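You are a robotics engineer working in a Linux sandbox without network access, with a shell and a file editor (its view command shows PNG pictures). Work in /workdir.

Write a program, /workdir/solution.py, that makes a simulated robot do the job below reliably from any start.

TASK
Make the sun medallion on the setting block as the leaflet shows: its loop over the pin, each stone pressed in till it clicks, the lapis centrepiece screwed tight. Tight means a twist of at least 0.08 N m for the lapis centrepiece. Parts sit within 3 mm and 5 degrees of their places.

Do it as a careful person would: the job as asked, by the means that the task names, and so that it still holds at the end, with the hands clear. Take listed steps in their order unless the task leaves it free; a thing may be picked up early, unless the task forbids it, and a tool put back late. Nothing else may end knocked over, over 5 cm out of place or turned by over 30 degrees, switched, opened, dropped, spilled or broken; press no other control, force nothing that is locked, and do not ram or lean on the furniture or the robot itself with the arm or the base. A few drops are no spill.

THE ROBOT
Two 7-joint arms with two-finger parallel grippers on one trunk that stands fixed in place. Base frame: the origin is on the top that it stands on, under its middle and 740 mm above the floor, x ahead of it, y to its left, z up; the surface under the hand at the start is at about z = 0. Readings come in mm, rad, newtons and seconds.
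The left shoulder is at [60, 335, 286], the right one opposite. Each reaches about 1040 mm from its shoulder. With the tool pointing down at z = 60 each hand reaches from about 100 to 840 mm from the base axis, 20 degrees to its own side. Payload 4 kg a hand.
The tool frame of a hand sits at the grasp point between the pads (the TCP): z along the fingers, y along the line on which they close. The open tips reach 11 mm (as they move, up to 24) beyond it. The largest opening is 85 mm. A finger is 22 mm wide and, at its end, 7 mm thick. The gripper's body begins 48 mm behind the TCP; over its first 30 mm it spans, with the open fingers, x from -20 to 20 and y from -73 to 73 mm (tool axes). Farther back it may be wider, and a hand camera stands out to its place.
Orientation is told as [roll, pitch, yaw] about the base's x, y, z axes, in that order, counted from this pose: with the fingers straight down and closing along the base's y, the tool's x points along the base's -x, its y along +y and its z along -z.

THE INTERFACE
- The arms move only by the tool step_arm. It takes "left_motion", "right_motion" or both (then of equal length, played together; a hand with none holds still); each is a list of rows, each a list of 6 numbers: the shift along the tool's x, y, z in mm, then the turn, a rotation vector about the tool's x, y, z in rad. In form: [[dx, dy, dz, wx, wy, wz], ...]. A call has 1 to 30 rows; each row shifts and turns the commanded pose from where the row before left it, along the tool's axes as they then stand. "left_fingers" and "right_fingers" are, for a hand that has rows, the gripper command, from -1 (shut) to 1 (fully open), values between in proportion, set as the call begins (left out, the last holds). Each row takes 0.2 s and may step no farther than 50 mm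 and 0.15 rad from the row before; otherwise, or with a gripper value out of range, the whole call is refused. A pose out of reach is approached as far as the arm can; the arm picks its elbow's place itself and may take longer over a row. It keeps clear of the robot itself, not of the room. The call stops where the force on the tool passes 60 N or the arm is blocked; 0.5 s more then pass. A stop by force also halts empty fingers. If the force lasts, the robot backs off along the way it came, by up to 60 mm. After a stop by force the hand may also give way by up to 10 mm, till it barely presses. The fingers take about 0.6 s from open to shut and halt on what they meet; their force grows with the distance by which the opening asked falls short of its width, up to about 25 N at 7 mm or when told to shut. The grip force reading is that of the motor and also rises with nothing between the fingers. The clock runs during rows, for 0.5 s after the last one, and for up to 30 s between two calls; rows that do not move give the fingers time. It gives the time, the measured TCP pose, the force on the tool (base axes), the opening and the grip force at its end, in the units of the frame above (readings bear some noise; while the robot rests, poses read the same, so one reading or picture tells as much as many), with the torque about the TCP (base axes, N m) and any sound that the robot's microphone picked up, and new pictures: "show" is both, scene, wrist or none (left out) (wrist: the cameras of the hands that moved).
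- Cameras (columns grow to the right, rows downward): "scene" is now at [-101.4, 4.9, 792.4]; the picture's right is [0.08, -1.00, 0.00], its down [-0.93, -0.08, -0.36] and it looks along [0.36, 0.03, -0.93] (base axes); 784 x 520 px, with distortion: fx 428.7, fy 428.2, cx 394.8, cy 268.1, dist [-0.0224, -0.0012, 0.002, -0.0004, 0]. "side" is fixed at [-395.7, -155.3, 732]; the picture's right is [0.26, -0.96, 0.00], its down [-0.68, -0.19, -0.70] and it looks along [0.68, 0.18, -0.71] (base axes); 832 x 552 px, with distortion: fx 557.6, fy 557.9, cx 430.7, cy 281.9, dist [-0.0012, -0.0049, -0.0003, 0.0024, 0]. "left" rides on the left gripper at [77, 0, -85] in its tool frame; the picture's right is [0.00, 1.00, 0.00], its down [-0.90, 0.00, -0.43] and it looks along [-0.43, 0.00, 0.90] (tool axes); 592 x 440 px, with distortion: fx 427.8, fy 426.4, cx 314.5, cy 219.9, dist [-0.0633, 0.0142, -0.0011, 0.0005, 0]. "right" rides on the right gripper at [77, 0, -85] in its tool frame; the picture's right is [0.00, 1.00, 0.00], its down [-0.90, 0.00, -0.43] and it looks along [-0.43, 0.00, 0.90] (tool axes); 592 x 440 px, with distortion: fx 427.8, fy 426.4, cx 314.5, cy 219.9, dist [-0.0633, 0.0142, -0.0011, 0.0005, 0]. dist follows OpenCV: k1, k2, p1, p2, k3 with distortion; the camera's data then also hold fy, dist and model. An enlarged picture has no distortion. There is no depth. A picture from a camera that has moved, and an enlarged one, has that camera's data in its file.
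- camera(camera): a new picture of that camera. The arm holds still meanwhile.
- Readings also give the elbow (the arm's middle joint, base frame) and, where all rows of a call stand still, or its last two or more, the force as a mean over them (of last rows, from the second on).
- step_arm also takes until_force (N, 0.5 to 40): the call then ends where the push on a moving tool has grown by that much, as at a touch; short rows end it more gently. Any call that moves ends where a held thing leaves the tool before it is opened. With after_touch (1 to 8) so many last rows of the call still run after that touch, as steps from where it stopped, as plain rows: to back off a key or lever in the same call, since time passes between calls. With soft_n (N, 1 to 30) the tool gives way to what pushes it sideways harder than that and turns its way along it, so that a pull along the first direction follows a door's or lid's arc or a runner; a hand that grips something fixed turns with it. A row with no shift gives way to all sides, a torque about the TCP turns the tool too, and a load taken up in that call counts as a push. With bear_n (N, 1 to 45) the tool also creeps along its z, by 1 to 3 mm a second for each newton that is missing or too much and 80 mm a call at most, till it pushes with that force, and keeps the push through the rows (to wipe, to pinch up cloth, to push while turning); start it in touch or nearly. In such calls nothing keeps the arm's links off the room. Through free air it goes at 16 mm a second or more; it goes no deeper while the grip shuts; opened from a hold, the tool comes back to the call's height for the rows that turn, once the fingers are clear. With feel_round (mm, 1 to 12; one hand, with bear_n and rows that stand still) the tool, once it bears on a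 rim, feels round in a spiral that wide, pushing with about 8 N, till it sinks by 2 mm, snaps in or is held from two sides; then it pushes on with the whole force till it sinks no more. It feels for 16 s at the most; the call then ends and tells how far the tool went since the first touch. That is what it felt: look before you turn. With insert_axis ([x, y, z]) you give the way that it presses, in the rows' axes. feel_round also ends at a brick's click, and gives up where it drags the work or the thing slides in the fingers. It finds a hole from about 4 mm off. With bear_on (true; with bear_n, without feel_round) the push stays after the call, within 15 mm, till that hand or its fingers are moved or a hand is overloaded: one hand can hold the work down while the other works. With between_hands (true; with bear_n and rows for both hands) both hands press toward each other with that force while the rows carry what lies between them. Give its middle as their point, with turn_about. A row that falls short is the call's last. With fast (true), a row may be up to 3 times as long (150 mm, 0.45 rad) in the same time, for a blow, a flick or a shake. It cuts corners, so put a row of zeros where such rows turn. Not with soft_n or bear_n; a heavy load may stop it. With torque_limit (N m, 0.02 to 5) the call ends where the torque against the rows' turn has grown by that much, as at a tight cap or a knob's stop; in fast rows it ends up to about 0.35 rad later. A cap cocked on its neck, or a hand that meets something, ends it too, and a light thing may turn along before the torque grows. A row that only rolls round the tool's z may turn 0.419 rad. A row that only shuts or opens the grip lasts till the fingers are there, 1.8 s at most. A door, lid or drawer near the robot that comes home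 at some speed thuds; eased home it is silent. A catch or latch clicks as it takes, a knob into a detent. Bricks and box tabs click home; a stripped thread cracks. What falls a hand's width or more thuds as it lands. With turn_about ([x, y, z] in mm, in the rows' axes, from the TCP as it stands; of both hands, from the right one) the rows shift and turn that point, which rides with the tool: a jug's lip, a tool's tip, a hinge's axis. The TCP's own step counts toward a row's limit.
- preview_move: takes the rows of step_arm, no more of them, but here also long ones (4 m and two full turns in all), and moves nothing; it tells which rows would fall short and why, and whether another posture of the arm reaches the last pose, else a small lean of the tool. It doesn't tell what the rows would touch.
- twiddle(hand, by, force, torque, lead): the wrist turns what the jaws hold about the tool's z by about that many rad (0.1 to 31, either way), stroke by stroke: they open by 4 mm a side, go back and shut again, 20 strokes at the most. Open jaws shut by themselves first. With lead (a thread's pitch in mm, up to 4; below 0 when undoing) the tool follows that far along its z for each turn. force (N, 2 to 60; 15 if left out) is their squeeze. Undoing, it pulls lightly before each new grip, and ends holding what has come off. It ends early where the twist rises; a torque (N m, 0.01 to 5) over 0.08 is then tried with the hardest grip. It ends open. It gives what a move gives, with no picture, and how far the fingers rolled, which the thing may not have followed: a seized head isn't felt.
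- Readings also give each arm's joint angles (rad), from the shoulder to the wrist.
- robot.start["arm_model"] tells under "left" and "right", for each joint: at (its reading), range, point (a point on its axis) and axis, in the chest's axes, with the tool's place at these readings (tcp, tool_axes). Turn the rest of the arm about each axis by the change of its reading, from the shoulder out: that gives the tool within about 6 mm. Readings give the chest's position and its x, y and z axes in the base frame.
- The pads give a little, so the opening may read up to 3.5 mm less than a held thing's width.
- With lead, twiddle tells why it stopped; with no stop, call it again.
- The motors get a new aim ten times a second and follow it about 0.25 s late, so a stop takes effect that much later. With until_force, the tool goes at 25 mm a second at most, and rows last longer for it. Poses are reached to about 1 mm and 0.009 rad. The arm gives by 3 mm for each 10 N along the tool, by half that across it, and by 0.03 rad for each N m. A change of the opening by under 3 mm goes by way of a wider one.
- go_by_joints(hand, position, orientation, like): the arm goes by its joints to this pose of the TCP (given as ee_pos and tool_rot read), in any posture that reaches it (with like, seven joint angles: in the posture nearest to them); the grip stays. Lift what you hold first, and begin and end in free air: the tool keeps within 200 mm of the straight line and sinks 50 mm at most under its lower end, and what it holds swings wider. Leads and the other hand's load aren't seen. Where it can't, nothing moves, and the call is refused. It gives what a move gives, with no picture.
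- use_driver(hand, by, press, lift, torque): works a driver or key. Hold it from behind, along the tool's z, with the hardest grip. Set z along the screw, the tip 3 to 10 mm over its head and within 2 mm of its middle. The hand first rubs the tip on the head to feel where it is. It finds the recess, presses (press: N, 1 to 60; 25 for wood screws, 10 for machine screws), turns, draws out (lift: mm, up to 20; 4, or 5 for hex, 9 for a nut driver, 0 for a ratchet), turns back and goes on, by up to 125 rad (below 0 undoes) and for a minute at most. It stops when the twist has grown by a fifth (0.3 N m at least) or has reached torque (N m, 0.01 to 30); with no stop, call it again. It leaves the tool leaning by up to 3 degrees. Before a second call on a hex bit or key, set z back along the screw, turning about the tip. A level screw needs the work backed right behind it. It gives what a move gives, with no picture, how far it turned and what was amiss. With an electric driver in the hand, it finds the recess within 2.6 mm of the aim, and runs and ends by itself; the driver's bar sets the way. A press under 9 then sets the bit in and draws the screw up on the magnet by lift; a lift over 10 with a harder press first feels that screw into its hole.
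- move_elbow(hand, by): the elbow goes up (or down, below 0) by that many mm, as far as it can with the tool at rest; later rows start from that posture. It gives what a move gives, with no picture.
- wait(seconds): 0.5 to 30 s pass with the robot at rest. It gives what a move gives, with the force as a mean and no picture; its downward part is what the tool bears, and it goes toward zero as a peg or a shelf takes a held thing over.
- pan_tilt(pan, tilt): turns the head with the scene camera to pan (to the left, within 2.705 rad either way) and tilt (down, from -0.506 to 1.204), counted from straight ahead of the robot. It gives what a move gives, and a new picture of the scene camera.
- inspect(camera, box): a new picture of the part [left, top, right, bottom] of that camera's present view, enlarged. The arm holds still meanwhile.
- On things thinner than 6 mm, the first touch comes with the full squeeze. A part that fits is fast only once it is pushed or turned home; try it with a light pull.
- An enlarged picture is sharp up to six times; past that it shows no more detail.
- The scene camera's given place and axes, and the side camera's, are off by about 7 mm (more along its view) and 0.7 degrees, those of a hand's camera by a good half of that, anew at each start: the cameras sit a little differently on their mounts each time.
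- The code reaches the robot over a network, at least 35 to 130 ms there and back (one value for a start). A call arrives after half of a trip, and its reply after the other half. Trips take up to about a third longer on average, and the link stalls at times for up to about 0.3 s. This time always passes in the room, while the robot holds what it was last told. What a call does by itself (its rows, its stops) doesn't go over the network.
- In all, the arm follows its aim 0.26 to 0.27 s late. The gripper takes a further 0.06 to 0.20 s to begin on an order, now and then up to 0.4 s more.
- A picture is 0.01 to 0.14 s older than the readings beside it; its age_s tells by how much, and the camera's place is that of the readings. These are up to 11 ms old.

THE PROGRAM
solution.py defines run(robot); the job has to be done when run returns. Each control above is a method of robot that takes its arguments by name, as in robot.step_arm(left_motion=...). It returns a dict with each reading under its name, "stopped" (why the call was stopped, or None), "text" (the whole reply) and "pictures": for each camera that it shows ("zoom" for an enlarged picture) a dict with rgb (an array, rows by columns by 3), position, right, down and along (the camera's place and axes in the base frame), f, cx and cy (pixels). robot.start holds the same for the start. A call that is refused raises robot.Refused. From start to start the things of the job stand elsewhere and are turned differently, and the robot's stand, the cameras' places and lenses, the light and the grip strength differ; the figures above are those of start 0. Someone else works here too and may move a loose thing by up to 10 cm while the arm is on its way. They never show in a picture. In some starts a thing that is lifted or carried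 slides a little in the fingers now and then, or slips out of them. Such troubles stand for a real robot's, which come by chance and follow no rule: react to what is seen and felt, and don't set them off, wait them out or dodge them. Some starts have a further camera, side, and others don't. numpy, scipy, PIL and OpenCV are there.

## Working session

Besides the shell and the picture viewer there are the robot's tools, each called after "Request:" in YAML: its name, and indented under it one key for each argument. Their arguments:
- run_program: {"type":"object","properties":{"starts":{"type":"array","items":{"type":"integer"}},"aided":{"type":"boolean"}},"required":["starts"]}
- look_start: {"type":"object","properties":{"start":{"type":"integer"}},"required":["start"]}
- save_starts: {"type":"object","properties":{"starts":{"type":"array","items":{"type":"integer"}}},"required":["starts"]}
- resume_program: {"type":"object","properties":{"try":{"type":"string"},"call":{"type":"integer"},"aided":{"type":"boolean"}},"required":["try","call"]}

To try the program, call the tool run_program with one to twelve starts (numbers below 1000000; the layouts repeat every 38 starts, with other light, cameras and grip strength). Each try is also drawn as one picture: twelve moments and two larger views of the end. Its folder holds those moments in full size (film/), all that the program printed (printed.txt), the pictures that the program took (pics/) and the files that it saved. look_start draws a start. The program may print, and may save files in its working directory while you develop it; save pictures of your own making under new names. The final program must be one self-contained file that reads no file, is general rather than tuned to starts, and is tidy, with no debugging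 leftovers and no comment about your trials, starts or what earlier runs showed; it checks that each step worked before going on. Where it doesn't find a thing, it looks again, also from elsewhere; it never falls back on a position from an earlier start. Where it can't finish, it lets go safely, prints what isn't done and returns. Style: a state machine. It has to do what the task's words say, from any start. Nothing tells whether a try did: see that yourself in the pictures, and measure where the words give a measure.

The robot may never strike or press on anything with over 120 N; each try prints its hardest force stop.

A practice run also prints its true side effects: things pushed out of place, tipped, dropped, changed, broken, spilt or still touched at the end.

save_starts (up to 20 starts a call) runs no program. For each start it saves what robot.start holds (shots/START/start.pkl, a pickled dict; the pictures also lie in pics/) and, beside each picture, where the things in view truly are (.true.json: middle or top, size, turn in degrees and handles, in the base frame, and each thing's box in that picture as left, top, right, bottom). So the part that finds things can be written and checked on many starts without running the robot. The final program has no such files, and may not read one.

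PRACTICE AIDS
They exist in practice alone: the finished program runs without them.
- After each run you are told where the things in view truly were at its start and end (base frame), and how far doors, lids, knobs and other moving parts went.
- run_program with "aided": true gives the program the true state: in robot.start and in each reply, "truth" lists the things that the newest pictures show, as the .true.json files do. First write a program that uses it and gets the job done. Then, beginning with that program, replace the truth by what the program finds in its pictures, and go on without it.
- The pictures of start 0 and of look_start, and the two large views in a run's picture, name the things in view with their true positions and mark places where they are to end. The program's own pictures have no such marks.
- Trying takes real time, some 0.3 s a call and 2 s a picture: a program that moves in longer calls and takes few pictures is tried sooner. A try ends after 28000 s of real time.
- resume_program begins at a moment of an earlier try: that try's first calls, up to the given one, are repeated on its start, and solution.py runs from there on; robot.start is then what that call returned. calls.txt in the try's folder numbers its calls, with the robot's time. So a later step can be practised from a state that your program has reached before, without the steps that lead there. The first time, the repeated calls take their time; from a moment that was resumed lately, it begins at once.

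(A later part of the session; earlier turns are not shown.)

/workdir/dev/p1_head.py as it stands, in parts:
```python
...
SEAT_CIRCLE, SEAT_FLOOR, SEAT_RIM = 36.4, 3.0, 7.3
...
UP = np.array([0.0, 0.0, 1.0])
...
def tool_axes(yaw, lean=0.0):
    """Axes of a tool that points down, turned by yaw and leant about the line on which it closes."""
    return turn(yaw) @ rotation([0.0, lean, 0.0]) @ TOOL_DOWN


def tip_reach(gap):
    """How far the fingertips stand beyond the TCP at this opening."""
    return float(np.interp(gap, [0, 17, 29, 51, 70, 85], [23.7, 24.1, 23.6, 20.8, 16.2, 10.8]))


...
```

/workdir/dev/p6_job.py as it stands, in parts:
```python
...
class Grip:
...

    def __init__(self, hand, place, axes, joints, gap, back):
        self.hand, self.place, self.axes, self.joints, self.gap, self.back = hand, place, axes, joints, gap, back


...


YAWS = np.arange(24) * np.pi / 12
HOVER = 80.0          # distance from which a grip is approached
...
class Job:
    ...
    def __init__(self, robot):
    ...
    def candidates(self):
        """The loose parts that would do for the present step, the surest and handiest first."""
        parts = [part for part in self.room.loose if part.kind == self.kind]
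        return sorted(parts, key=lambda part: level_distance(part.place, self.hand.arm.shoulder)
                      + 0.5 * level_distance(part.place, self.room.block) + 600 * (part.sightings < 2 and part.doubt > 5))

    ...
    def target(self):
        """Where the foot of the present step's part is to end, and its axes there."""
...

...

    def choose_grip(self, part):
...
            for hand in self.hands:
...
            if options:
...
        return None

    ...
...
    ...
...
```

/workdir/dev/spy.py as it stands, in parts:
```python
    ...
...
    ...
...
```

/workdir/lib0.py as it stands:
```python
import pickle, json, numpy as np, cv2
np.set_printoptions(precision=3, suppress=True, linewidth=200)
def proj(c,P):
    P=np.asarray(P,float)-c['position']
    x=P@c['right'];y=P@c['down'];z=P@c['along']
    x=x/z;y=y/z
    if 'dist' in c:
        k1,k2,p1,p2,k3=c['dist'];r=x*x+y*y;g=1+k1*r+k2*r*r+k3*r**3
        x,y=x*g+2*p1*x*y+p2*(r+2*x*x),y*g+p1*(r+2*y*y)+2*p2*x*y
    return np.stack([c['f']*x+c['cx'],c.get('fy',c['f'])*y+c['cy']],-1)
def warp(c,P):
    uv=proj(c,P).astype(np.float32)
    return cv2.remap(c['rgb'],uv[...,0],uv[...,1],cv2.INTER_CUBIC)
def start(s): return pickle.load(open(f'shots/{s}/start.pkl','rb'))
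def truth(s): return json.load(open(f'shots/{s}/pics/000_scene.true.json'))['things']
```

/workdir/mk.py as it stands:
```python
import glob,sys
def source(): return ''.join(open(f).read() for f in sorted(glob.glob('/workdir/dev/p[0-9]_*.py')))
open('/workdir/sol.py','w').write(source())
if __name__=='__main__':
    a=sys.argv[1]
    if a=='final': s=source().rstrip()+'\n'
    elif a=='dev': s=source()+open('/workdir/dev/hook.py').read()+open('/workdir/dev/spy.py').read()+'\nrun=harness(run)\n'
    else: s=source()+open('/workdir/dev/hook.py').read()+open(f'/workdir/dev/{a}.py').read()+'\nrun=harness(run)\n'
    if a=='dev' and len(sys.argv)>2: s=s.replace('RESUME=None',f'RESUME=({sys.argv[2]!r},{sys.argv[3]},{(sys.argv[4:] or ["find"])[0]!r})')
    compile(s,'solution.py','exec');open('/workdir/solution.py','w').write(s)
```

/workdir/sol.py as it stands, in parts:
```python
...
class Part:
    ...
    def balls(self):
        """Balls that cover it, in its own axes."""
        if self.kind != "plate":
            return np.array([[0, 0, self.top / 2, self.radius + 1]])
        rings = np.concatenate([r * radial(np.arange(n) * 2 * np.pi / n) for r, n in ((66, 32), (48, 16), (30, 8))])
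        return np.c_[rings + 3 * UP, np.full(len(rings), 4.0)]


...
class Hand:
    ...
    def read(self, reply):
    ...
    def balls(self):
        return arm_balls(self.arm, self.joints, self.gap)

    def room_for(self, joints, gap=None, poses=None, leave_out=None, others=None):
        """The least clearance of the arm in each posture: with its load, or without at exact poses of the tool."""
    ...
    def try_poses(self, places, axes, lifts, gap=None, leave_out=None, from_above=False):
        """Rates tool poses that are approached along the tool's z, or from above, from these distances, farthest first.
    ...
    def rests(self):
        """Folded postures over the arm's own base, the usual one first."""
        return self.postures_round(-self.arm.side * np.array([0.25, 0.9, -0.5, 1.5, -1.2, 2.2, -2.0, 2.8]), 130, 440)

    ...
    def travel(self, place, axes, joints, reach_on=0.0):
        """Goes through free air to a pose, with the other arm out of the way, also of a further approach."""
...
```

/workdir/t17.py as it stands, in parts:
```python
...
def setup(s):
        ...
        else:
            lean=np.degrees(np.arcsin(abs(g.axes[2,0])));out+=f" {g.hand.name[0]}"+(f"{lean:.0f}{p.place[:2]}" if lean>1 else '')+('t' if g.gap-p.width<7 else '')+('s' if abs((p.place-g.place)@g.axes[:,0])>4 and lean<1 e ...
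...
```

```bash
        """The best way to grip a part: upright where there is room, else leaning; None if there is none."""
        flat = part.kind == "plate"
        goal, goal_axes = self.target()
        for lean, spare, need in ((0.0, 11, 3.5), (0.0, 6, 1.5), (0.2, 10, 3), (0.35, 10, 3), (0.5, 8, 2), (0.62, 6, 1)):
            axes = np.array([tool_axes(yaw, side) for side in {lean, -lean} for yaw in YAWS])
            places, gap, options = self.grip_places(part, part.place, axes), part.width + spare, []
            for hand in self.hands:
                joints, room = hand.try_poses(places, axes, [HOVER, 50, 25, 0], gap, part, flat)
                back = np.tile(UP, (len(axes), 1)) if flat else -axes[:, :, 2]
                sight = np.minimum(*[hand.sight(part, places + lift * back, axes) for lift in (HOVER, 24)])
                stays = np.abs(axes - hand.aim_axes).max((1, 2)) < 0.02
                worth = (np.minimum(room, 9) / 3 + np.minimum(sight, 12) / 4 - hand.effort(joints)
                         - 2.5 * hand.parked + 1.5 * stays)
                if flat and part.doubt < 5:
                    carried = goal_axes @ part.axes.T @ axes
                    ends, end_room = hand.try_poses(self.grip_places(part, goal, carried), carried, [30, 0], gap, part, True)
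                    worth += (axes[:, :, 0] @ part.axes[:, 0]) / 2 - 4 * np.clip(0.45 - hand.arm.slack(ends), 0, None)
                    room = np.minimum(room, end_room)
                options += [(worth[i], Grip(hand, places[i], axes[i], joints[i], gap, back[i]))
                            for i in np.flatnonzero((room > need) & (sight > 0))]
            if options:
                return max(options, key=lambda option: option[0])[1]
        return None

    def forget(self, part):
        if part.doubt >= HEAD_DOUBT:
            self.phantoms.append((part.kind, part.place))
        if part in self.room.loose:
            self.room.loose.remove(part)

    def approach(self):
        """Brings a hand over the part and looks, till the part lies where the hand is aimed."""
        part = self.candidates()[0]
        for _ in range(5):
            grip, before, sightings = self.choose_grip(part), part.place, part.sightings
            if grip is None:
                if part.doubt > 5 and self.peer_at(part.place) and part.doubt < 5 and part in self.room.loose:
                    continue
                self.forget(part)
                if part.doubt < 5:
                    raise Trouble(f"there is no room to grip the {part.kind}")
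                return self.find
            self.hand = hand = grip.hand
            if abs(hand.gap - grip.gap) > 8:
                hand.set_gap(grip.gap)
            hand.travel(grip.place + HOVER * grip.back, grip.axes, grip.joints, HOVER)
            part.sightings, part.doubt = sightings, max(part.doubt, 4.0)
            view = self.look_round(hand, part.place, 130)
            seen = part.doubt < 2 if part.kind == "plate" else part.sightings > sightings
            if not seen:
                self.forget(part)
                self.last_seen = before
                return self.find
            again = self.choose_grip(part)
            if again and again.hand is hand and np.allclose(again.axes, grip.axes) and level_distance(part.place, before) < 20:
                self.part, self.grip = part, again
                return self.grasp
        raise Trouble(f"the {part.kind} gives no steady aim")

    def measure_loose(self, part):
        """Measures a part from close by; tells whether it is there."""
        if part.kind == "plate":
            place, axes, fit = fit_plate(self.hand.look(), part.place, part.axes, False)
            if fit < 0.4:
                return False
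            part.place, part.axes = place, axes
            return True
        view = self.hand.look()
        place, merit = fit_gem(view, part.kind, part.place, (4.0, 4.0))
        if merit < 1.25 or kind_at(view, place + (part.top - 3) * UP, 0.6 * part.radius) != part.kind:
            return False
        part.place = place
        return True

    def holds(self, part):
        return abs(self.hand.gap - part.width + 0.5) < 2.5

    def grasp(self):
        """Goes down to the part, looks once more from just above it, grips it and lifts it."""
        hand, part, grip = self.hand, self.part, self.grip
        hand.go(grip.place + (part.top + 4) * grip.back, gap=grip.gap, rest=2)
        if not self.measure_loose(part):
            hand.go(grip.place + HOVER * grip.back)
            self.forget(part)
            self.last_seen = part.place
            raise Trouble(f"the {part.kind} isn't where it was")
        place = self.grip_places(part, part.place, grip.axes[None])[0]
        if level_distance(place, grip.place) > 1.5:
            hand.go(place + (part.top + 4) * grip.back)
        if hand.lower(place, 4.0) and hand.place[2] > place[2] + 2:
            raise Trouble(f"the fingers met something on the way to the {part.kind}")
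        hand.set_gap(0.0)
        self.room.loose.remove(part)
        if not self.holds(part):
            self.last_seen = part.place
            hand.set_gap(grip.gap)
            raise Trouble(f"the fingers didn't close on the {part.kind}")
        self.hold(part, part.place, part.axes)
        away = np.zeros(3)
        if part.kind == "plate":
            away = 10 * radial(np.arctan2(*(part.place - self.room.block)[1::-1]))
            hand.go(place + 24 * grip.back, step=8.0)
        hand.go(place + HOVER * grip.back + away, step=14.0)
        self.check_hold()
        if part.kind == "plate":
            return self.lay_plate
        return self.put_down if abs(grip.axes[2, 0]) > 0.05 else self.carry_gem

    def hold(self, part, place, axes):
        """Notes that the hand holds a part which now has this pose."""
        hand = self.hand
        part.place, part.axes = hand.axes.T @ (place - hand.place), hand.axes.T @ axes
        self.held, hand.load = part, placed(part.balls(), part.place[None], part.axes[None])[0]

    def held_pose(self):
        return self.hand.place + self.hand.axes @ self.held.place, self.hand.axes @ self.held.axes

    def check_hold(self):
        if not self.holds(self.held):
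            raise Trouble(f"the {self.held.kind} left the fingers")

    def let_go(self, spare):
        """Opens the fingers a little and gives the part, with its pose in the base frame."""
        part, hand = self.held, self.hand
        part.place, part.axes = self.held_pose()
        self.held, hand.load = None, np.zeros((0, 4))
        hand.set_gap(part.width + spare)
        return part

    def put_down(self):
        """Sets the held part upright on a free spot of the table near the block."""
        hand, part, room = self.hand, self.held, self.room
        spots = np.concatenate([at_height(room.block, 0.0) + (r + part.radius) * radial(YAWS) for r in (115, 150, 190)])
        free = room.clearance(np.c_[spots + 5 * UP, np.full(len(spots), part.radius)][:, None])
        spots = spots[(free > 30) & (spots[:, 0] > 120 + part.radius) & ((room.leaflet.foot - spots) @ room.leaflet.back > 90)]
        axes = np.array([turn(yaw) @ part.axes.T for yaw in YAWS[::2] for _ in spots]).reshape(-1, 3, 3)
        places = np.tile(spots, (len(YAWS[::2]), 1)) - axes @ part.place
        joints, clear = hand.try_poses(places, axes, [HOVER, 0], part.width + 11, None, True) if len(spots) else ([], [0])
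        if np.max(clear) < 5:
            raise Hopeless(f"there is no free spot for the {part.kind}")
        best = np.argmax(np.where(clear < 5, -np.inf, np.minimum(clear, 20) / 10 - hand.effort(joints)))
        hand.travel(places[best] + HOVER * UP, axes[best], joints[best], HOVER)
        hand.go(places[best] + 12 * UP)
        self.check_hold()
        hand.lower(places[best] - 8 * UP, 3.0)
        self.let_go(11)
        part.place, part.axes, part.doubt = at_height(part.place, 0.0), np.eye(3), 6.0
        room.loose.append(part)
        hand.go(hand.aim + HOVER * UP)
        return self.find

    # ------------------------------------------------------------------------ the leaflet's steps

    def step_done(self):
        self.steps.pop(0)
        self.setbacks = 0
        return self.find if self.steps else self.inspect

    def measure_held_plate(self):
        self.check_hold()
        place, axes, fit = fit_plate(self.hand.look(), *self.held_pose(), True, (6.0, 3.0, 1.5, 0.8, 0.6))
        if fit < 0.4:
            raise Trouble("the plate in the hand isn't seen clearly")
        self.hold(self.held, place, axes)

    def plate_grip(self, height):
        """The tool's pose that brings the held plate this high over its place on the block."""
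        axes = turn(self.room.block_turn) @ self.held.axes.T
        return self.room.block + height * UP - axes @ self.held.place, axes

    def lay_plate(self):
        """Lowers the plate onto the block with its loop over the pin."""
        hand, room = self.hand, self.room
        place, axes = self.plate_grip(28)
        joints, clear = hand.try_poses(place, axes, [0])
        if clear[0] < 0:
            raise Trouble("the plate can't be brought over the block in this grip")
        hand.travel(place, axes, joints[0], 28)
        hand.settle()
        for _ in range(4):
            self.measure_held_plate()
            hand.go(*self.plate_grip(12), step=5.0, rest=1)
            self.check_hold()
            hand.lower(self.plate_grip(-5)[0], 4.0)
            self.measure_held_plate()
            place, axes = self.held_pose()
            if place[2] < BLOCK_TOP + 1.5 and axes[2, 2] > np.cos(0.04):
                break
            hand.go(hand.aim + 14 * UP, step=5.0, rest=2)
        else:
            raise Trouble("the plate doesn't go down over the pins")
        room.plate = self.let_go(11)
        room.plate.place, room.plate.axes = at_height(place, BLOCK_TOP), turn(np.arctan2(axes[1, 0], axes[0, 0]))
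        hand.go(hand.aim + 40 * UP, step=10.0, rest=1)
        if not self.measure_medallion(hand.look()):
            room.plate, self.last_seen = None, room.block
            raise Trouble("the plate doesn't lie in its place")
        return self.step_done()

    def measure_medallion(self, view):
        """Measures the plate on the block, where it has a little play; tells whether it is in its place."""
        room = self.room
        place, axes, fit = fit_plate(view, room.plate.place, room.plate.axes, False, (2.5, 1.2, 0.7))
        twist = wrap(np.arctan2(axes[1, 0], axes[0, 0]) - room.block_turn)
        if fit < 0.35 or level_distance(place, room.block) > 2.8 or abs(twist) > np.radians(4.5):
            return False
        room.plate.place, room.plate.axes = place, axes
        return True

    def carry_gem(self):
        """Brings the held gem over its place, with the fingers turned clear of what is already there."""
        hand, gem = self.hand, self.held
        goal = self.target()[0] + (gem.kind == "lapis") * (THREAD_START - HUB_TOP) * UP
        axes = np.array([tool_axes(yaw) for yaw in YAWS])
        places = goal - axes @ gem.place
        lift = BLOCK_TOP + STUD_TOP + 14 - goal[2]
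        joints, clear = hand.try_poses(places, axes, [lift, 0], gem.width + 6, self.room.plate)
        worth = np.minimum(clear, 4) - hand.effort(joints) / 2
        if gem.kind == "lapis":
            worth = np.where(clear > 0, -np.abs(joints[:, 6] + 2.1), -np.inf)
        best = np.argmax(worth)
        if clear[best] < -0.5:
            raise Trouble(f"the {hand.name} hand has no room to set the {gem.kind}")
        hand.travel(places[best] + lift * UP, axes[best], joints[best], lift)
        self.check_hold()
        return self.start_thread if gem.kind == "lapis" else self.press_stone

    def misfit(self):
        """Looks at the held gem and its place in one picture; gives the level shift that brings it there."""
        hand, gem = self.hand, self.held
        self.check_hold()
        view = hand.look()
        if not self.measure_medallion(view):
            raise Trouble("the plate isn't seen in its place")
        view.clear[:] = 255
        foot, _ = fit_gem(view, gem.kind, self.held_pose()[0], (4.0, 0.8), hand.axes.T[:2])
        self.hold(gem, foot, np.eye(3))
        return at_height(self.target()[0] - foot, 0.0)

    def foot_height(self):
        return self.held_pose()[0][2] - BLOCK_TOP

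    def over_target(self, height):
        """The TCP's place that brings the held gem's foot this high over the block, above its place."""
        return at_height(self.target()[0], BLOCK_TOP + height) - self.hand.aim_axes @ self.held.place

    def press_stone(self):
        """Lines the stone up with its cup and presses it in till it clicks."""
        hand = self.hand
        hand.go(self.over_target(SEAT_RIM + 5), step=8.0, rest=2)
        aim = hand.place + self.misfit()
        hand.clicked = False
        for _ in range(5):
            if level_distance(aim, hand.aim) > 0.7:
                hand.go(at_height(aim, self.over_target(SEAT_RIM + 3)[2]), rest=1)
            hand.lower(at_height(aim, self.over_target(SEAT_FLOOR - 6)[2]), 6.0)
            if not hand.clicked and self.foot_height() < SEAT_RIM - 2:
                hand.lower(hand.aim - 9 * UP, 14.0)
            if hand.clicked:
                break
            aim = aim + self.misfit()
            hand.go(hand.aim + 4 * UP)
        else:
            raise Trouble(f"the {self.kind} doesn't click into its cup")
        stone = self.let_go(6)
        stone.place = self.target()[0]
        self.room.fitted.append(stone)
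        hand.go(hand.aim + 32 * UP, step=11.0)
        return self.step_done()

    def start_thread(self):
        """Sets the lapis on the stud, gives it a first turn and tries it with a light pull."""
        hand = self.hand
        hand.go(self.over_target(STUD_TOP + 5), step=8.0, rest=2)
        aim = hand.place + self.misfit()
        for _ in range(5):
            hand.go(at_height(aim, self.over_target(STUD_TOP + 3)[2]), rest=1)
            hand.lower(at_height(aim, self.over_target(HUB_TOP)[2]), 4.0)
            shift = self.misfit()
            if np.linalg.norm(shift) < 0.9:
                break
            aim = aim + shift
            hand.go(hand.aim + 4 * UP)
        else:
            raise Trouble("the lapis doesn't go onto the stud")
        stroke = min(4.2, hand.arm.high[6] - 0.5 - hand.joints[6])
        hand.step([[0.0] * 5 + [stroke / 30]] * 30, bear_n=3.0, turn_about=[*self.held.place[:2].tolist(), 0.0])
        hand.aim, hand.aim_axes = hand.place, hand.axes
        self.check_hold()
        hand.step([[0.0, 0.0, -0.8, 0.0, 0.0, 0.0]] * 5 + [[0.0] * 6] * 4)
        pull = -hand.force[2]
        hand.aim = hand.place
        if pull < 1.8:
            raise Trouble("the lapis hasn't taken the thread")
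        hand.lower(hand.aim - 6 * UP, 4.0)
        self.room.fitted.append(self.let_go(9))
        return self.tighten

    def tighten(self):
        """Screws the lapis down till it takes the torque, with the fingertips above the stones."""
        hand = self.hand
        for _ in range(3):
            hand.move(at_height(self.room.plate.place, BLOCK_TOP + SEAT_FLOOR + 16.5 + tip_reach(28)), rest=2)
            hand.read(self.robot.twiddle(hand=hand.name, by=25.0, force=20.0, torque=TIGHT_TORQUE, lead=0.2))
            hand.aim, hand.aim_axes = hand.place, hand.axes
            if hand.stopped and "torque asked" in hand.stopped:
                hand.go(hand.aim + 45 * UP, step=11.0)
                return self.step_done()
        raise Hopeless("the lapis doesn't come tight")

    def inspect(self):
        """Looks the finished medallion over and folds the arms away."""
        hand = self.hand
        hand.set_gap(FULL_GAP)
        view = hand.look()
        faults = [] if self.measure_medallion(view) else ["the plate isn't seen in its place"]
        faults += [f"a {gem.kind} isn't seen in its place" for gem in self.room.fitted
                   if kind_at(view, gem.place + (gem.top - 3) * UP, 4.0) != gem.kind]
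        print("Not confirmed: " + "; ".join(faults) if faults else "The medallion is finished.")
        return self.withdraw

    def withdraw(self):
        try:
            for hand in self.hands:
                hand.park()
        except Trouble as trouble:
            print(f"An arm stays over the table: {trouble}")
        return None

    # ------------------------------------------------------------------------ when things go wrong

    def rise(self):
        """Draws the hand back to where it is clear of everything on the table."""
        hand = self.hand
        if hand.place[2] < 110:
            back = -hand.aim_axes[:, 2] if self.held is None and hand.place[2] < 70 else UP
            hand.move(hand.aim + back * min(HOVER, (115 - hand.place[2]) / back[2]), step=10.0)

    def recover(self):
        """Gets the hand clear, empty, and takes the present step up again."""
        hand = self.hand
        if not all(hand.calibrated for hand in self.hands):
            return self.survey if self.room.block_turn is None else self.calibrate
        if not self.steps:
            return self.withdraw
        if self.kind == "lapis" and len(self.room.fitted) > len(SEATS):
            return self.tighten
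        if self.held is not None:
            hand.set_gap(0.0)
            if not self.holds(self.held):
                self.last_seen = self.held_pose()[0]
                self.held, hand.load = None, np.zeros((0, 4))
        self.rise()
        return self.find if self.held is None else self.put_down

    def give_up(self):
        """Sets down what is held, gets the hands clear and tells what isn't done."""
        try:
            self.rise()
            if self.held is not None and self.holds(self.held):
                self.put_down()
        except (Trouble, Hopeless, self.robot.Refused):
            self.hand.move(at_height(self.hand.aim, 15.0), step=6.0, until_force=3.0)
            if self.held is not None:
                self.let_go(11)
            self.rise()
        print("Not done: " + ", ".join(kind for kind, _ in self.steps))
        return self.withdraw


def run(robot):
    Job(robot).work()
EOF
cat > dev/spy.py <<'EOF'
def _spy(name):
    f=getattr(Job,name)
    def g(self,*a,**k):
        note('==',name,self.steps[0] if self.steps else '')
        if name in('find','inspect'): snap(self)
        return f(self,*a,**k)
    g.__name__=name;setattr(Job,name,g)
def snap(job):
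    import io
    class P(pickle.Pickler):
        def persistent_id(s,o): return 'robot' if o is job.robot else None
    b=io.BytesIO();P(b).dump(_plain(job,{}));open(f'job{CALLS[0]}.pkl','wb').write(b.getvalue())
def _plain(o,memo):
    if isinstance(o,(Job,Hand,Room,Part,Leaflet,Grip,Arm)):
        if id(o) not in memo:
            d=memo[id(o)]={'__class':type(o).__name__};d.update({k:_plain(v,memo) for k,v in o.__dict__.items()})
        return memo[id(o)]
    if isinstance(o,list): return [_plain(v,memo) for v in o]
    return o
def _rich(o,memo):
    if isinstance(o,dict) and '__class' in o:
        if id(o) not in memo:
            x=memo[id(o)]=object.__new__(globals()[o['__class']]);x.__dict__.update({k:_rich(v,memo) for k,v in o.items() if k!='__class'})
        return memo[id(o)]
    if isinstance(o,list): return [_rich(v,memo) for v in o]
    return o
for _n in 'survey calibrate find approach grasp put_down lay_plate carry_gem press_stone start_thread tighten inspect recover give_up peer_at look_from_head set_upright press_home'.split():
    if hasattr(Job,_n): _spy(_n)
def _f(x):
    if isinstance(x,np.ndarray) and x.shape==(3,3): return np.degrees(Rotation.from_matrix(x).as_euler('xyz'))
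    if isinstance(x,(tuple,list)): return '('+' '.join(str(_f(y)) for y in x)+')'
    if isinstance(x,(float,np.floating)): return round(float(x),3)
    if isinstance(x,Grip): return f'{x.hand.name} {x.place} {_f(x.axes@TOOL_DOWN)} gap {x.gap}'
    return x
def _tell(name,cls=None):
    f=getattr(cls,name) if cls else globals()[name]
    def g(*a,**k):
        r=f(*a,**k);note('     >',name,_f(r));return r
    if cls: setattr(cls,name,g)
    else: globals()[name]=g
for _n in 'find_block find_plate find_gems fit_plate fit_mount find_pins fit_gem kind_at'.split(): _tell(_n)
for _n in 'choose_grip misfit foot_height'.split(): _tell(_n,Job)
_hv=Job.head_view
def _headv(self,picture,*a,**k):
    p=dict(picture);p['rgb']=cv2.imencode('.png',p['rgb'])[1];LOG.append(dict(tag='head',call=CALLS[0],hand='scene',place=np.zeros(3),picture=p));note('   pic',len(LOG)-1,'head');return _hv(self,picture,*a,**k)
Job.head_view=_headv
_print=print
def print(*a,**k):
    if not k and not str(a[0]).startswith('['): note('!!',*a);_print(f'[{CALLS[0]}]',*a)
    else: _print(*a,**k)
RESUME=None
if RESUME:
    def run(robot):
        folder,call,state=RESUME
        class U(pickle.Unpickler):
            def persistent_load(s,i): return robot
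        job=_rich(U(open(f'/workdir/runs/{folder}/job{call}.pkl','rb')).load(),{});CALLS[0]=call
        fresh=pickle.load(open(f'/workdir/runs/{folder}/first.pkl','rb'));robot.start=fresh
        for k,v in Job(robot).__dict__.items(): job.__dict__.setdefault(k,v)
        job.survey=getattr(job,state);job.work()
else:
    _run=run
    def run(robot):
        pickle.dump(dict(robot.start),open('first.pkl','wb'));_run(robot)
EOF
python3 - <<'EOF'
s=open('/workdir/mk.py').read()
s=s.replace("    compile(s,","    if a=='dev' and len(sys.argv)>2: s=s.replace('RESUME=None',f'RESUME=({sys.argv[2]!r},{sys.argv[3]},{(sys.argv[4:] or [\"find\"])[0]!r})')\n    compile(s,")
open('/workdir/mk.py','w').write(s)
EOF
python3 mk.py dev; python3 -m pyflakes sol.py 2>&1 | head
cat > t17.py <<'EOF'
import mk,time
from sol import *
from lib0 import start,truth
from t11 import Fake
np.set_printoptions(precision=1,suppress=True,linewidth=200)
def setup(s):
    d=start(s);T=truth(s);r=Fake(d);job=Job(r);room=job.room
    tl=T[-1];f=np.radians(tl['yaw']+90);room.leaflet=Leaflet(np.array(tl['centre'])-radial(f)*96.5,f)
    v=View(d['pictures']['scene']);B=find_block(v,np.array([300,0.]),420)
    G=find_gems(v,np.array([200,0.]),560,1.5);off=[]
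    for t in T[1:-1]:
        off+=[p[:2]-t['centre'][:2] for k,p in G if t['name'].startswith(k) and level_distance(p,t['centre'])<45]
    room.block=at_height(B[:2]-np.median(off,0),46);room.block_turn=f
    room.loose=[Part(t['name'].split()[0],at_height(t['centre'],0),1.) for t in T[1:-1]]
    p=Part('plate',at_height(T[0]['centre'],0),1.);p.axes=turn(np.radians(T[0]['yaw']+90));room.loose.append(p)
    for h in job.hands[::-1]: h.park();h.calibrated=True
    return job
if __name__=='__main__':
  for s in range(38):
    job=setup(s);room=job.room;out='';t0=time.time()
    while job.steps:
        p=job.candidates()[0];g=job.choose_grip(p)
        if g is None: out+=f' NONE:{p.kind[:3]}{p.place[:2]}'
        else:
            lean=np.degrees(np.arcsin(abs(g.axes[2,0])));out+=f" {g.hand.name[0]}"+(f"{lean:.0f}{p.place[:2]}" if lean>1 else '')+('t' if g.gap-p.width<7 else '')
            h=job.hand=g.hand;h.gap=g.gap
            try:
                h.travel(g.place+80*g.back,g.axes,g.joints,80)
                if p.kind!='plate':
                    room.loose.remove(p);h.place,h.axes=g.place,g.axes;h.gap=p.width;job.hold(p,p.place,p.axes);job.check_hold=lambda:None
                    if lean>1: p.place=np.array([0,0,29.]);p.axes=TOOL_DOWN
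                    h.robot.st[h.name+'_finger_gap']=p.width
                    job.carry_gem()
            except Trouble as e: out+=f'<{e}>'
            h.load=np.zeros((0,4))
        if p in room.loose: room.loose.remove(p)
        p.place,p.axes=job.target()
        if p.kind=='plate': room.plate=p
        else: room.fitted.append(p)
        job.steps.pop(0)
    print(s,out,f'{time.time()-t0:.1f}s',flush=True)
EOF
python3 t17.py
```

```text
python3.13: No module named pyflakes
0  r l<the right arm can't be folded away> l<the right arm can't be folded away> l<the right arm can't be folded away> l29[-111.  -10.]<the right arm can't be folded away> l<the right arm can't be folded away> l11[ 154. -279.]<the right arm can't be folded away> l<the right arm can't be folded away> l<the right arm can't be folded away> r 2.5s
1  l l l l r r r l l r 0.8s
2  l l l l l l r r r r 0.8s
3  l l l l l r l11[ 173. -286.] l l11[  46. -231.] l 0.9s
4  r11[266. 386.] l l11[92. 42.] l l l l l l r 1.1s
5  r r r r r l l l l l 1.7s
6  r11[255. 420.] r r r r l11[  81. -231.] l r r r 1.0s
7  l l r r r r r lt l l 0.7s
8  r r r r l29[213. 114.] l<the left hand has no room to set the turquoise> l l<the left hand has no room to set the amethyst> l l11[278. 454.] 1.1s
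9  l r r r r r r r r r 0.7s
10  l r29[356.  92.] r r r r r r r r 0.9s
11  r r r r r r r l l11[352.  42.] l 0.8s
12  r r r l l l l r l r 0.8s
13  r r r l l l l l11[405. -67.] l l 0.7s
14  l l l l11[346.  56.] l l l l l r 0.8s
15  r r11[ 282. -361.] r l lt l l l l11[ 157. -380.] l 0.7s
16  l r11[148. 249.] r r r l l l l r 1.0s
17  r11[217. 376.] l l l l l<the left hand has no room to set the turquoise> l r r r11[ 73. 238.] 1.2s
18  l l l l l l11[ 142. -257.] r r r r 0.8s
19  r r r r r l NONE:tur[ 294. -105.] l l l 0.8s
20  l11[265. 461.] l l r r11[83. 57.] r r l<the left hand has no room to set the amethyst> l r 1.1s
21  r l l l11[ 91. -43.] l l l r l r11[-65.  64.] 1.3s
22  l r r l l l11[344. -59.] r r r r 0.8s
23  r r r r r r r r r r 0.7s
24  l11[233. 440.] r r11[88. 33.] r r r r r r r 0.9s
25  r r r r r l11[ 126. -291.] NONE:tur[398. -42.] l l l 1.5s
26  r r r r r11[ 439. -121.] l l l r r 0.9s
27  r l r r r11[ 449. -122.] NONE:tur[296.  41.] r r r r 1.5s
28  r r r l l l r r l l 0.8s
29  r r r l l l l l l l 1.3s
30  r r r r r11[433. 149.] r r r r r 1.4s
31  l r r r r11[343.  69.] r r l l l20[443. -22.] 1.8s
32  r r r l r l NONE:tur[ 309. -125.] l l11[ 174. -355.] l 2.0s
33  l l l l l l l l r r 0.8s
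34  r11[263. 375.] r r r r r r r NONE:ame[215. 207.] r 1.9s
35  r r11[ -94. -126.] r36[237.  30.]t l l l l NONE:ame[129.  -7.] l l 3.8s
36  l l l l l r r r r r 1.0s
37  l r r l l NONE:tur[259. 214.] l l l r11[223. 398.] 1.5s
```

```bash
cd /workdir; python3 - <<'EOF'
s=open('dev/p6_job.py').read()
s=s.replace('''    def __init__(self, hand, place, axes, joints, gap, back):
        self.hand, self.place, self.axes, self.joints, self.gap, self.back = hand, place, axes, joints, gap, back
''','''    def __init__(self, hand, place, axes, joints, gap, back):
        self.hand, self.place, self.axes, self.joints, self.gap, self.back = hand, place, axes, joints, gap, back


# Kinds of grip in the order of preference: the tool's lean, how far the part sits from the middle of the pads,
# by how much the fingers open wider than the part, and the clearance that the arm needs.
GRIP_STYLES = ((0.0, 0, 11, 4.0), (0.0, 6, 10, 3.0), (0.0, 6, 6, 1.5), (0.2, 0, 10, 3.0), (0.2, 6, 8, 2.0),
               (0.35, 0, 10, 3.0), (0.35, 6, 8, 2.0), (0.5, 5, 8, 2.0), (0.62, 5, 6, 0.5))
''')
a=s.index('    def grip_places');b=s.index('                joints, room = hand.try_poses(places, axes, [HOVER, 50')
s=s[:a]+'''    def grip_places(self, part, foot, axes, shifts):
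        """The TCP's places for gripping a part that stands at foot, so far along the pads, with these tool axes."""
        slope = axes[:, 2, 0]
        corner = (SEAT_FLOOR if part.kind == "plate" else 0.0) + 1.4 + 11 * np.abs(slope) + shifts * slope
        return (foot + np.outer(np.maximum(part.tips, corner), UP) - tip_reach(part.width) * axes[:, :, 2]
                - shifts[:, None] * axes[:, :, 0])

    def choose_grip(self, part):
        """The best way to grip a part: upright where there is room, else leaning; None if there is none."""
        flat = part.kind == "plate"
        goal, goal_axes = self.target()
        for lean, shift, spare, need in GRIP_STYLES:
            ways = [(yaw, side, end) for side in {lean, -lean} for end in {shift, -shift} for yaw in YAWS]
            axes, shifts = np.array([tool_axes(*way[:2]) for way in ways]), np.array(ways)[:, 2]
            places, gap, options = self.grip_places(part, part.place, axes, shifts), part.width + spare, []
            if flat and shift:
                continue
            for hand in self.hands:
'''+s[b:]
s=s.replace("""                    ends, end_room = hand.try_poses(self.grip_places(part, goal, carried), carried, [30, 0], gap, part, True)""","""                    ends, end_room = hand.try_poses(self.grip_places(part, goal, carried, shifts), carried, [30, 0],
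                                                    gap, part, True)""")
s=s.replace("""                            for i in np.flatnonzero((room > need) & (sight > 0))]""","""                            for i in np.flatnonzero((room > need) & (sight > 0) & low)]""")
s=s.replace("""            if flat and shift:
                continue
""","""            # The pads must come low enough to meet the part's side, and the plate is gripped in their middle.
            low = (places[:, 2] + 24 * axes[:, 2, 2] + shifts * axes[:, 2, 0] < part.place[2] + 9.5) & (not (flat and shift))
""")
s=s.replace("""        if not self.measure_loose(part):""","""        expected = part.place
        if not self.measure_loose(part):""").replace("place = self.grip_places(part, part.place, grip.axes[None])[0]","place = grip.place + part.place - expected")
open('dev/p6_job.py','w').write(s)
s=open('t17.py').read()
s=s.replace("+('t' if g.gap-p.width<7 else '')","+('t' if g.gap-p.width<7 else '')+('s' if abs((p.place-g.place)@g.axes[:,0])>4 and lean<1 else '')")
open('t17.py','w').write(s)
EOF
python3 t17.py; cat > t18.py <<'EOF'
from t17 import *
job=setup(0);p=job.candidates()[0];g=job.choose_grip(p);h=g.hand;h.gap=g.gap;h.travel(g.place+80*g.back,g.axes,g.joints,80)
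print(h.joints,h.other.joints,h.place,h.room_for(h.joints,others=h.other.balls()));r=h.rests();print(r,h.room_for(r,others=h.other.balls()))
EOF
python3 t18.py
```

```text
0  r l<the right arm can't be folded away> l<the right arm can't be folded away> l<the right arm can't be folded away> l20[-111.  -10.]<the right arm can't be folded away> l<the right arm can't be folded away> l11[ 154. -279.]<the right arm can't be folded away> l<the right arm can't be folded away> l<the right arm can't be folded away> r 3.3s
1  l l l l r r r l l r 0.7s
2  l l l l l l r r r r 0.9s
3  l l l l l r ls l l11[  46. -231.] l 1.3s
4  r11[266. 386.] l l11[92. 42.] l l l l l l r 1.2s
5  r r r r r l l l l l 1.6s
6  r11[255. 420.] r r r r l11[  81. -231.] l r r r 1.0s
7  l l r r r r r rs r r 0.9s
8  r r r r rs r r r r l11[278. 454.] 0.8s
9  l r r r r r r r r r 0.7s
10  l lts l l l l l r r r 0.9s
11  r r r r r r r l ls l 1.1s
12  r r r l l l l r l r 1.3s
13  r r r l l l ls ls l l 0.7s
14  l l l ls l l l l l r 1.2s
15  r ls l ls l l l l l11[ 157. -380.] l 0.9s
16  l rs r r r l l l l r 0.8s
17  r11[217. 376.] l l l l l<the left hand has no room to set the turquoise> l r r r11[ 73. 238.] 1.0s
18  l l l l l l11[ 142. -257.] r r r r 0.9s
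19  r r r r r l NONE:tur[ 294. -105.] l l l 1.2s
20  l11[265. 461.] l l r rs r r l<the left hand has no room to set the amethyst> l r 0.9s
21  r l l l11[ 91. -43.] l l l r l r11[-65.  64.] 1.2s
22  l r r l l ls r r r r 1.6s
23  r r r r r r r r r r 0.7s
24  l11[233. 440.] r r11[88. 33.] r r r r r r r 0.9s
25  r r r r r l11[ 126. -291.] l11[398. -42.] l l l 1.4s
26  r r r r rs l l l r r 0.8s
27  r l r r rs NONE:tur[296.  41.] r r r r 1.8s
28  r r r l l l r r l l 1.0s
29  r r r l l l l l l l 1.0s
30  r r r r rs r r r r r 0.8s
31  l r r r rs r r l l ls 1.1s
32  r r r l r l lts l lts l 1.2s
33  l l l l l l l l r r 0.8s
34  r11[263. 375.] r r r r r r r NONE:ame[215. 207.] r 1.3s
35  r r11[ -94. -126.] r11[237.  30.] l l l l ls l l 2.2s
36  l l l l l r r r r r 0.7s
37  l r r l l rs r r r r11[223. 398.] 0.7s
[ 1.2  1.  -0.   1.   0.   1.2  1.2] [ 0.4 -0.4  0.1  1.7  0.   1.8  2. ] [306.  257.  108.5] [20.8]
[[ 0.4 -0.4  0.1  1.7  0.   1.8 -0.1]
 [ 1.1 -0.4  0.1  1.7  0.   1.8 -0.1]
 [-0.3 -0.4  0.1  1.7  0.   1.8 -0.1]
 [ 1.7 -0.4  0.1  1.7  0.   1.8 -0.1]
 [-1.  -0.4  0.1  1.7  0.   1.8 -0.1]
 [ 2.4 -0.4  0.1  1.7  0.   1.8 -0.1]
 [-1.8 -0.4  0.1  1.7  0.   1.8 -0.1]
 [ 3.  -0.4  0.1  1.7  0.   1.8 -0.1]] [ 84.4  51.5   2.6  17.9  14.4 -17.4 113.6  18.4]
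```

```bash
cd /workdir/dev; wc -l p*.py; cat mk.py; cat p1_head.py
```

```text
   93 p1_head.py
  237 p2_vision.py
  188 p3_fit.py
  124 p4_body.py
  347 p5_plan.py
  637 p6_job.py
 1626 total
"""Assembles the sun medallion: plate on the setting block, eight stones, lapis centrepiece.

Lengths are in mm and angles in rad, in the robot's base frame unless said otherwise.
"""
import cv2
import numpy as np
from scipy.ndimage import map_coordinates
from scipy.optimize import least_squares
from scipy.sparse.csgraph import dijkstra
from scipy.spatial.transform import Rotation

# ---------------------------------------------------------------------------- the parts

BLOCK_TOP, BLOCK_RADIUS = 46.0, 71.1
PIN_TOP = BLOCK_TOP + 8.4
PINS = ((62.0, 0.0), (52.5, np.radians(101.25)), (52.5, np.radians(-101.25)))  # radius, bearing; loop pin first

PLATE_RADIUS, PLATE_REACH, PLATE_EDGE = 49.5, 69.5, 2.6
LONG_RAY, SHORT_RAY = (68.45, 5.6, 0.5), (61.45, 5.7, 0.5)  # tip radius, half widths at r = 47 and at the tip
LOOP_AT, LOOP_OUTER, LOOP_INNER = 62.0, 7.3, 4.1
SEAT_CIRCLE, SEAT_FLOOR, SEAT_RIM = 36.4, 3.0, 7.3
HUB_TOP, STUD_TOP, THREAD_START = 13.0, 20.0, 18.5

# A gem's profile as (radius, height); the fourth point is where its colour begins above the metal base.
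STONE_PROFILE = np.array([(7.3, 0), (8, 1), (8, 4.6), (7.75, 4.6), (7.75, 11.2), (7.2, 12.6), (5.9, 13.6), (3.5, 14.6), (0, 15)])
LAPIS_PROFILE = np.array([(13.6, 0), (13.9, 1), (13.9, 9.6), (13, 9.6), (13, 14), (12, 16.2), (9.8, 17.9), (5.8, 19.4), (0, 20)])

TIGHT_TORQUE = 0.15  # N m; at least 0.08 is asked for

# The leaflet's steps in their order: the stone, and its seat's bearing from the loop in degrees.
SEATS = (("carnelian", 22.5), ("carnelian", -22.5), ("howlite", 67.5), ("howlite", -67.5),
         ("turquoise", 112.5), ("turquoise", -112.5), ("amethyst", 157.5), ("amethyst", -157.5))

# Direction of each gem's tint against grey, as the angle of (log red/green, log blue/green) in degrees.
HUES = {"carnelian": -12, "amethyst": 58, "lapis": 106, "turquoise": 179}
BRASS_HUE = -75

LEAFLET_HALF, LEAFLET_RUN, LEAFLET_TOP, LEAFLET_DEPTH = 210.0, 134.0, 265.0, 193.0

# ---------------------------------------------------------------------------- the robot

TOOL_DOWN = np.diag([-1.0, 1.0, -1.0])
UP = np.array([0.0, 0.0, 1.0])
FULL_GAP = 85.0
CAMERA_AT = np.array([77.0, 0.0, -85.0])  # a hand's camera in its tool frame, and its right, down and along
CAMERA_AXES = np.array([[0.0, 1.0, 0.0], [-0.902, 0.0, -0.432], [-0.432, 0.0, 0.902]]).T


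# ---------------------------------------------------------------------------- geometry

def turn(angle):
    """Rotation about the vertical."""
    c, s = np.cos(angle), np.sin(angle)
    return np.array([[c, -s, 0.0], [s, c, 0.0], [0.0, 0.0, 1.0]])


def rotation(vector):
    return Rotation.from_rotvec(vector).as_matrix()


def wrap(angle):
    return (angle + np.pi) % (2 * np.pi) - np.pi


def radial(angle):
    """Level unit vectors at the given bearings."""
    angle = np.asarray(angle, float)
    return np.stack([np.cos(angle), np.sin(angle), np.zeros_like(angle)], -1)


def at_height(point, z):
    return np.array([point[0], point[1], z], float)


def level_distance(a, b):
    return np.linalg.norm((np.asarray(a)[..., :2] - np.asarray(b)[..., :2]), axis=-1)


def tool_axes(yaw, lean=0.0):
    """Axes of a tool that points down, turned by yaw and leant about the line on which it closes."""
    return turn(yaw) @ rotation([0.0, lean, 0.0]) @ TOOL_DOWN


def tip_reach(gap):
    """How far the fingertips stand beyond the TCP at this opening."""
    return float(np.interp(gap, [0, 17, 29, 51, 70, 85], [23.7, 24.1, 23.6, 20.8, 16.2, 10.8]))


def chain(start, end, radius, count):
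    """Balls (x, y, z, radius) along a line."""
    return np.c_[np.linspace(start, end, count), np.full(count, float(radius))]

cat: mk.py: No such file or directory
```

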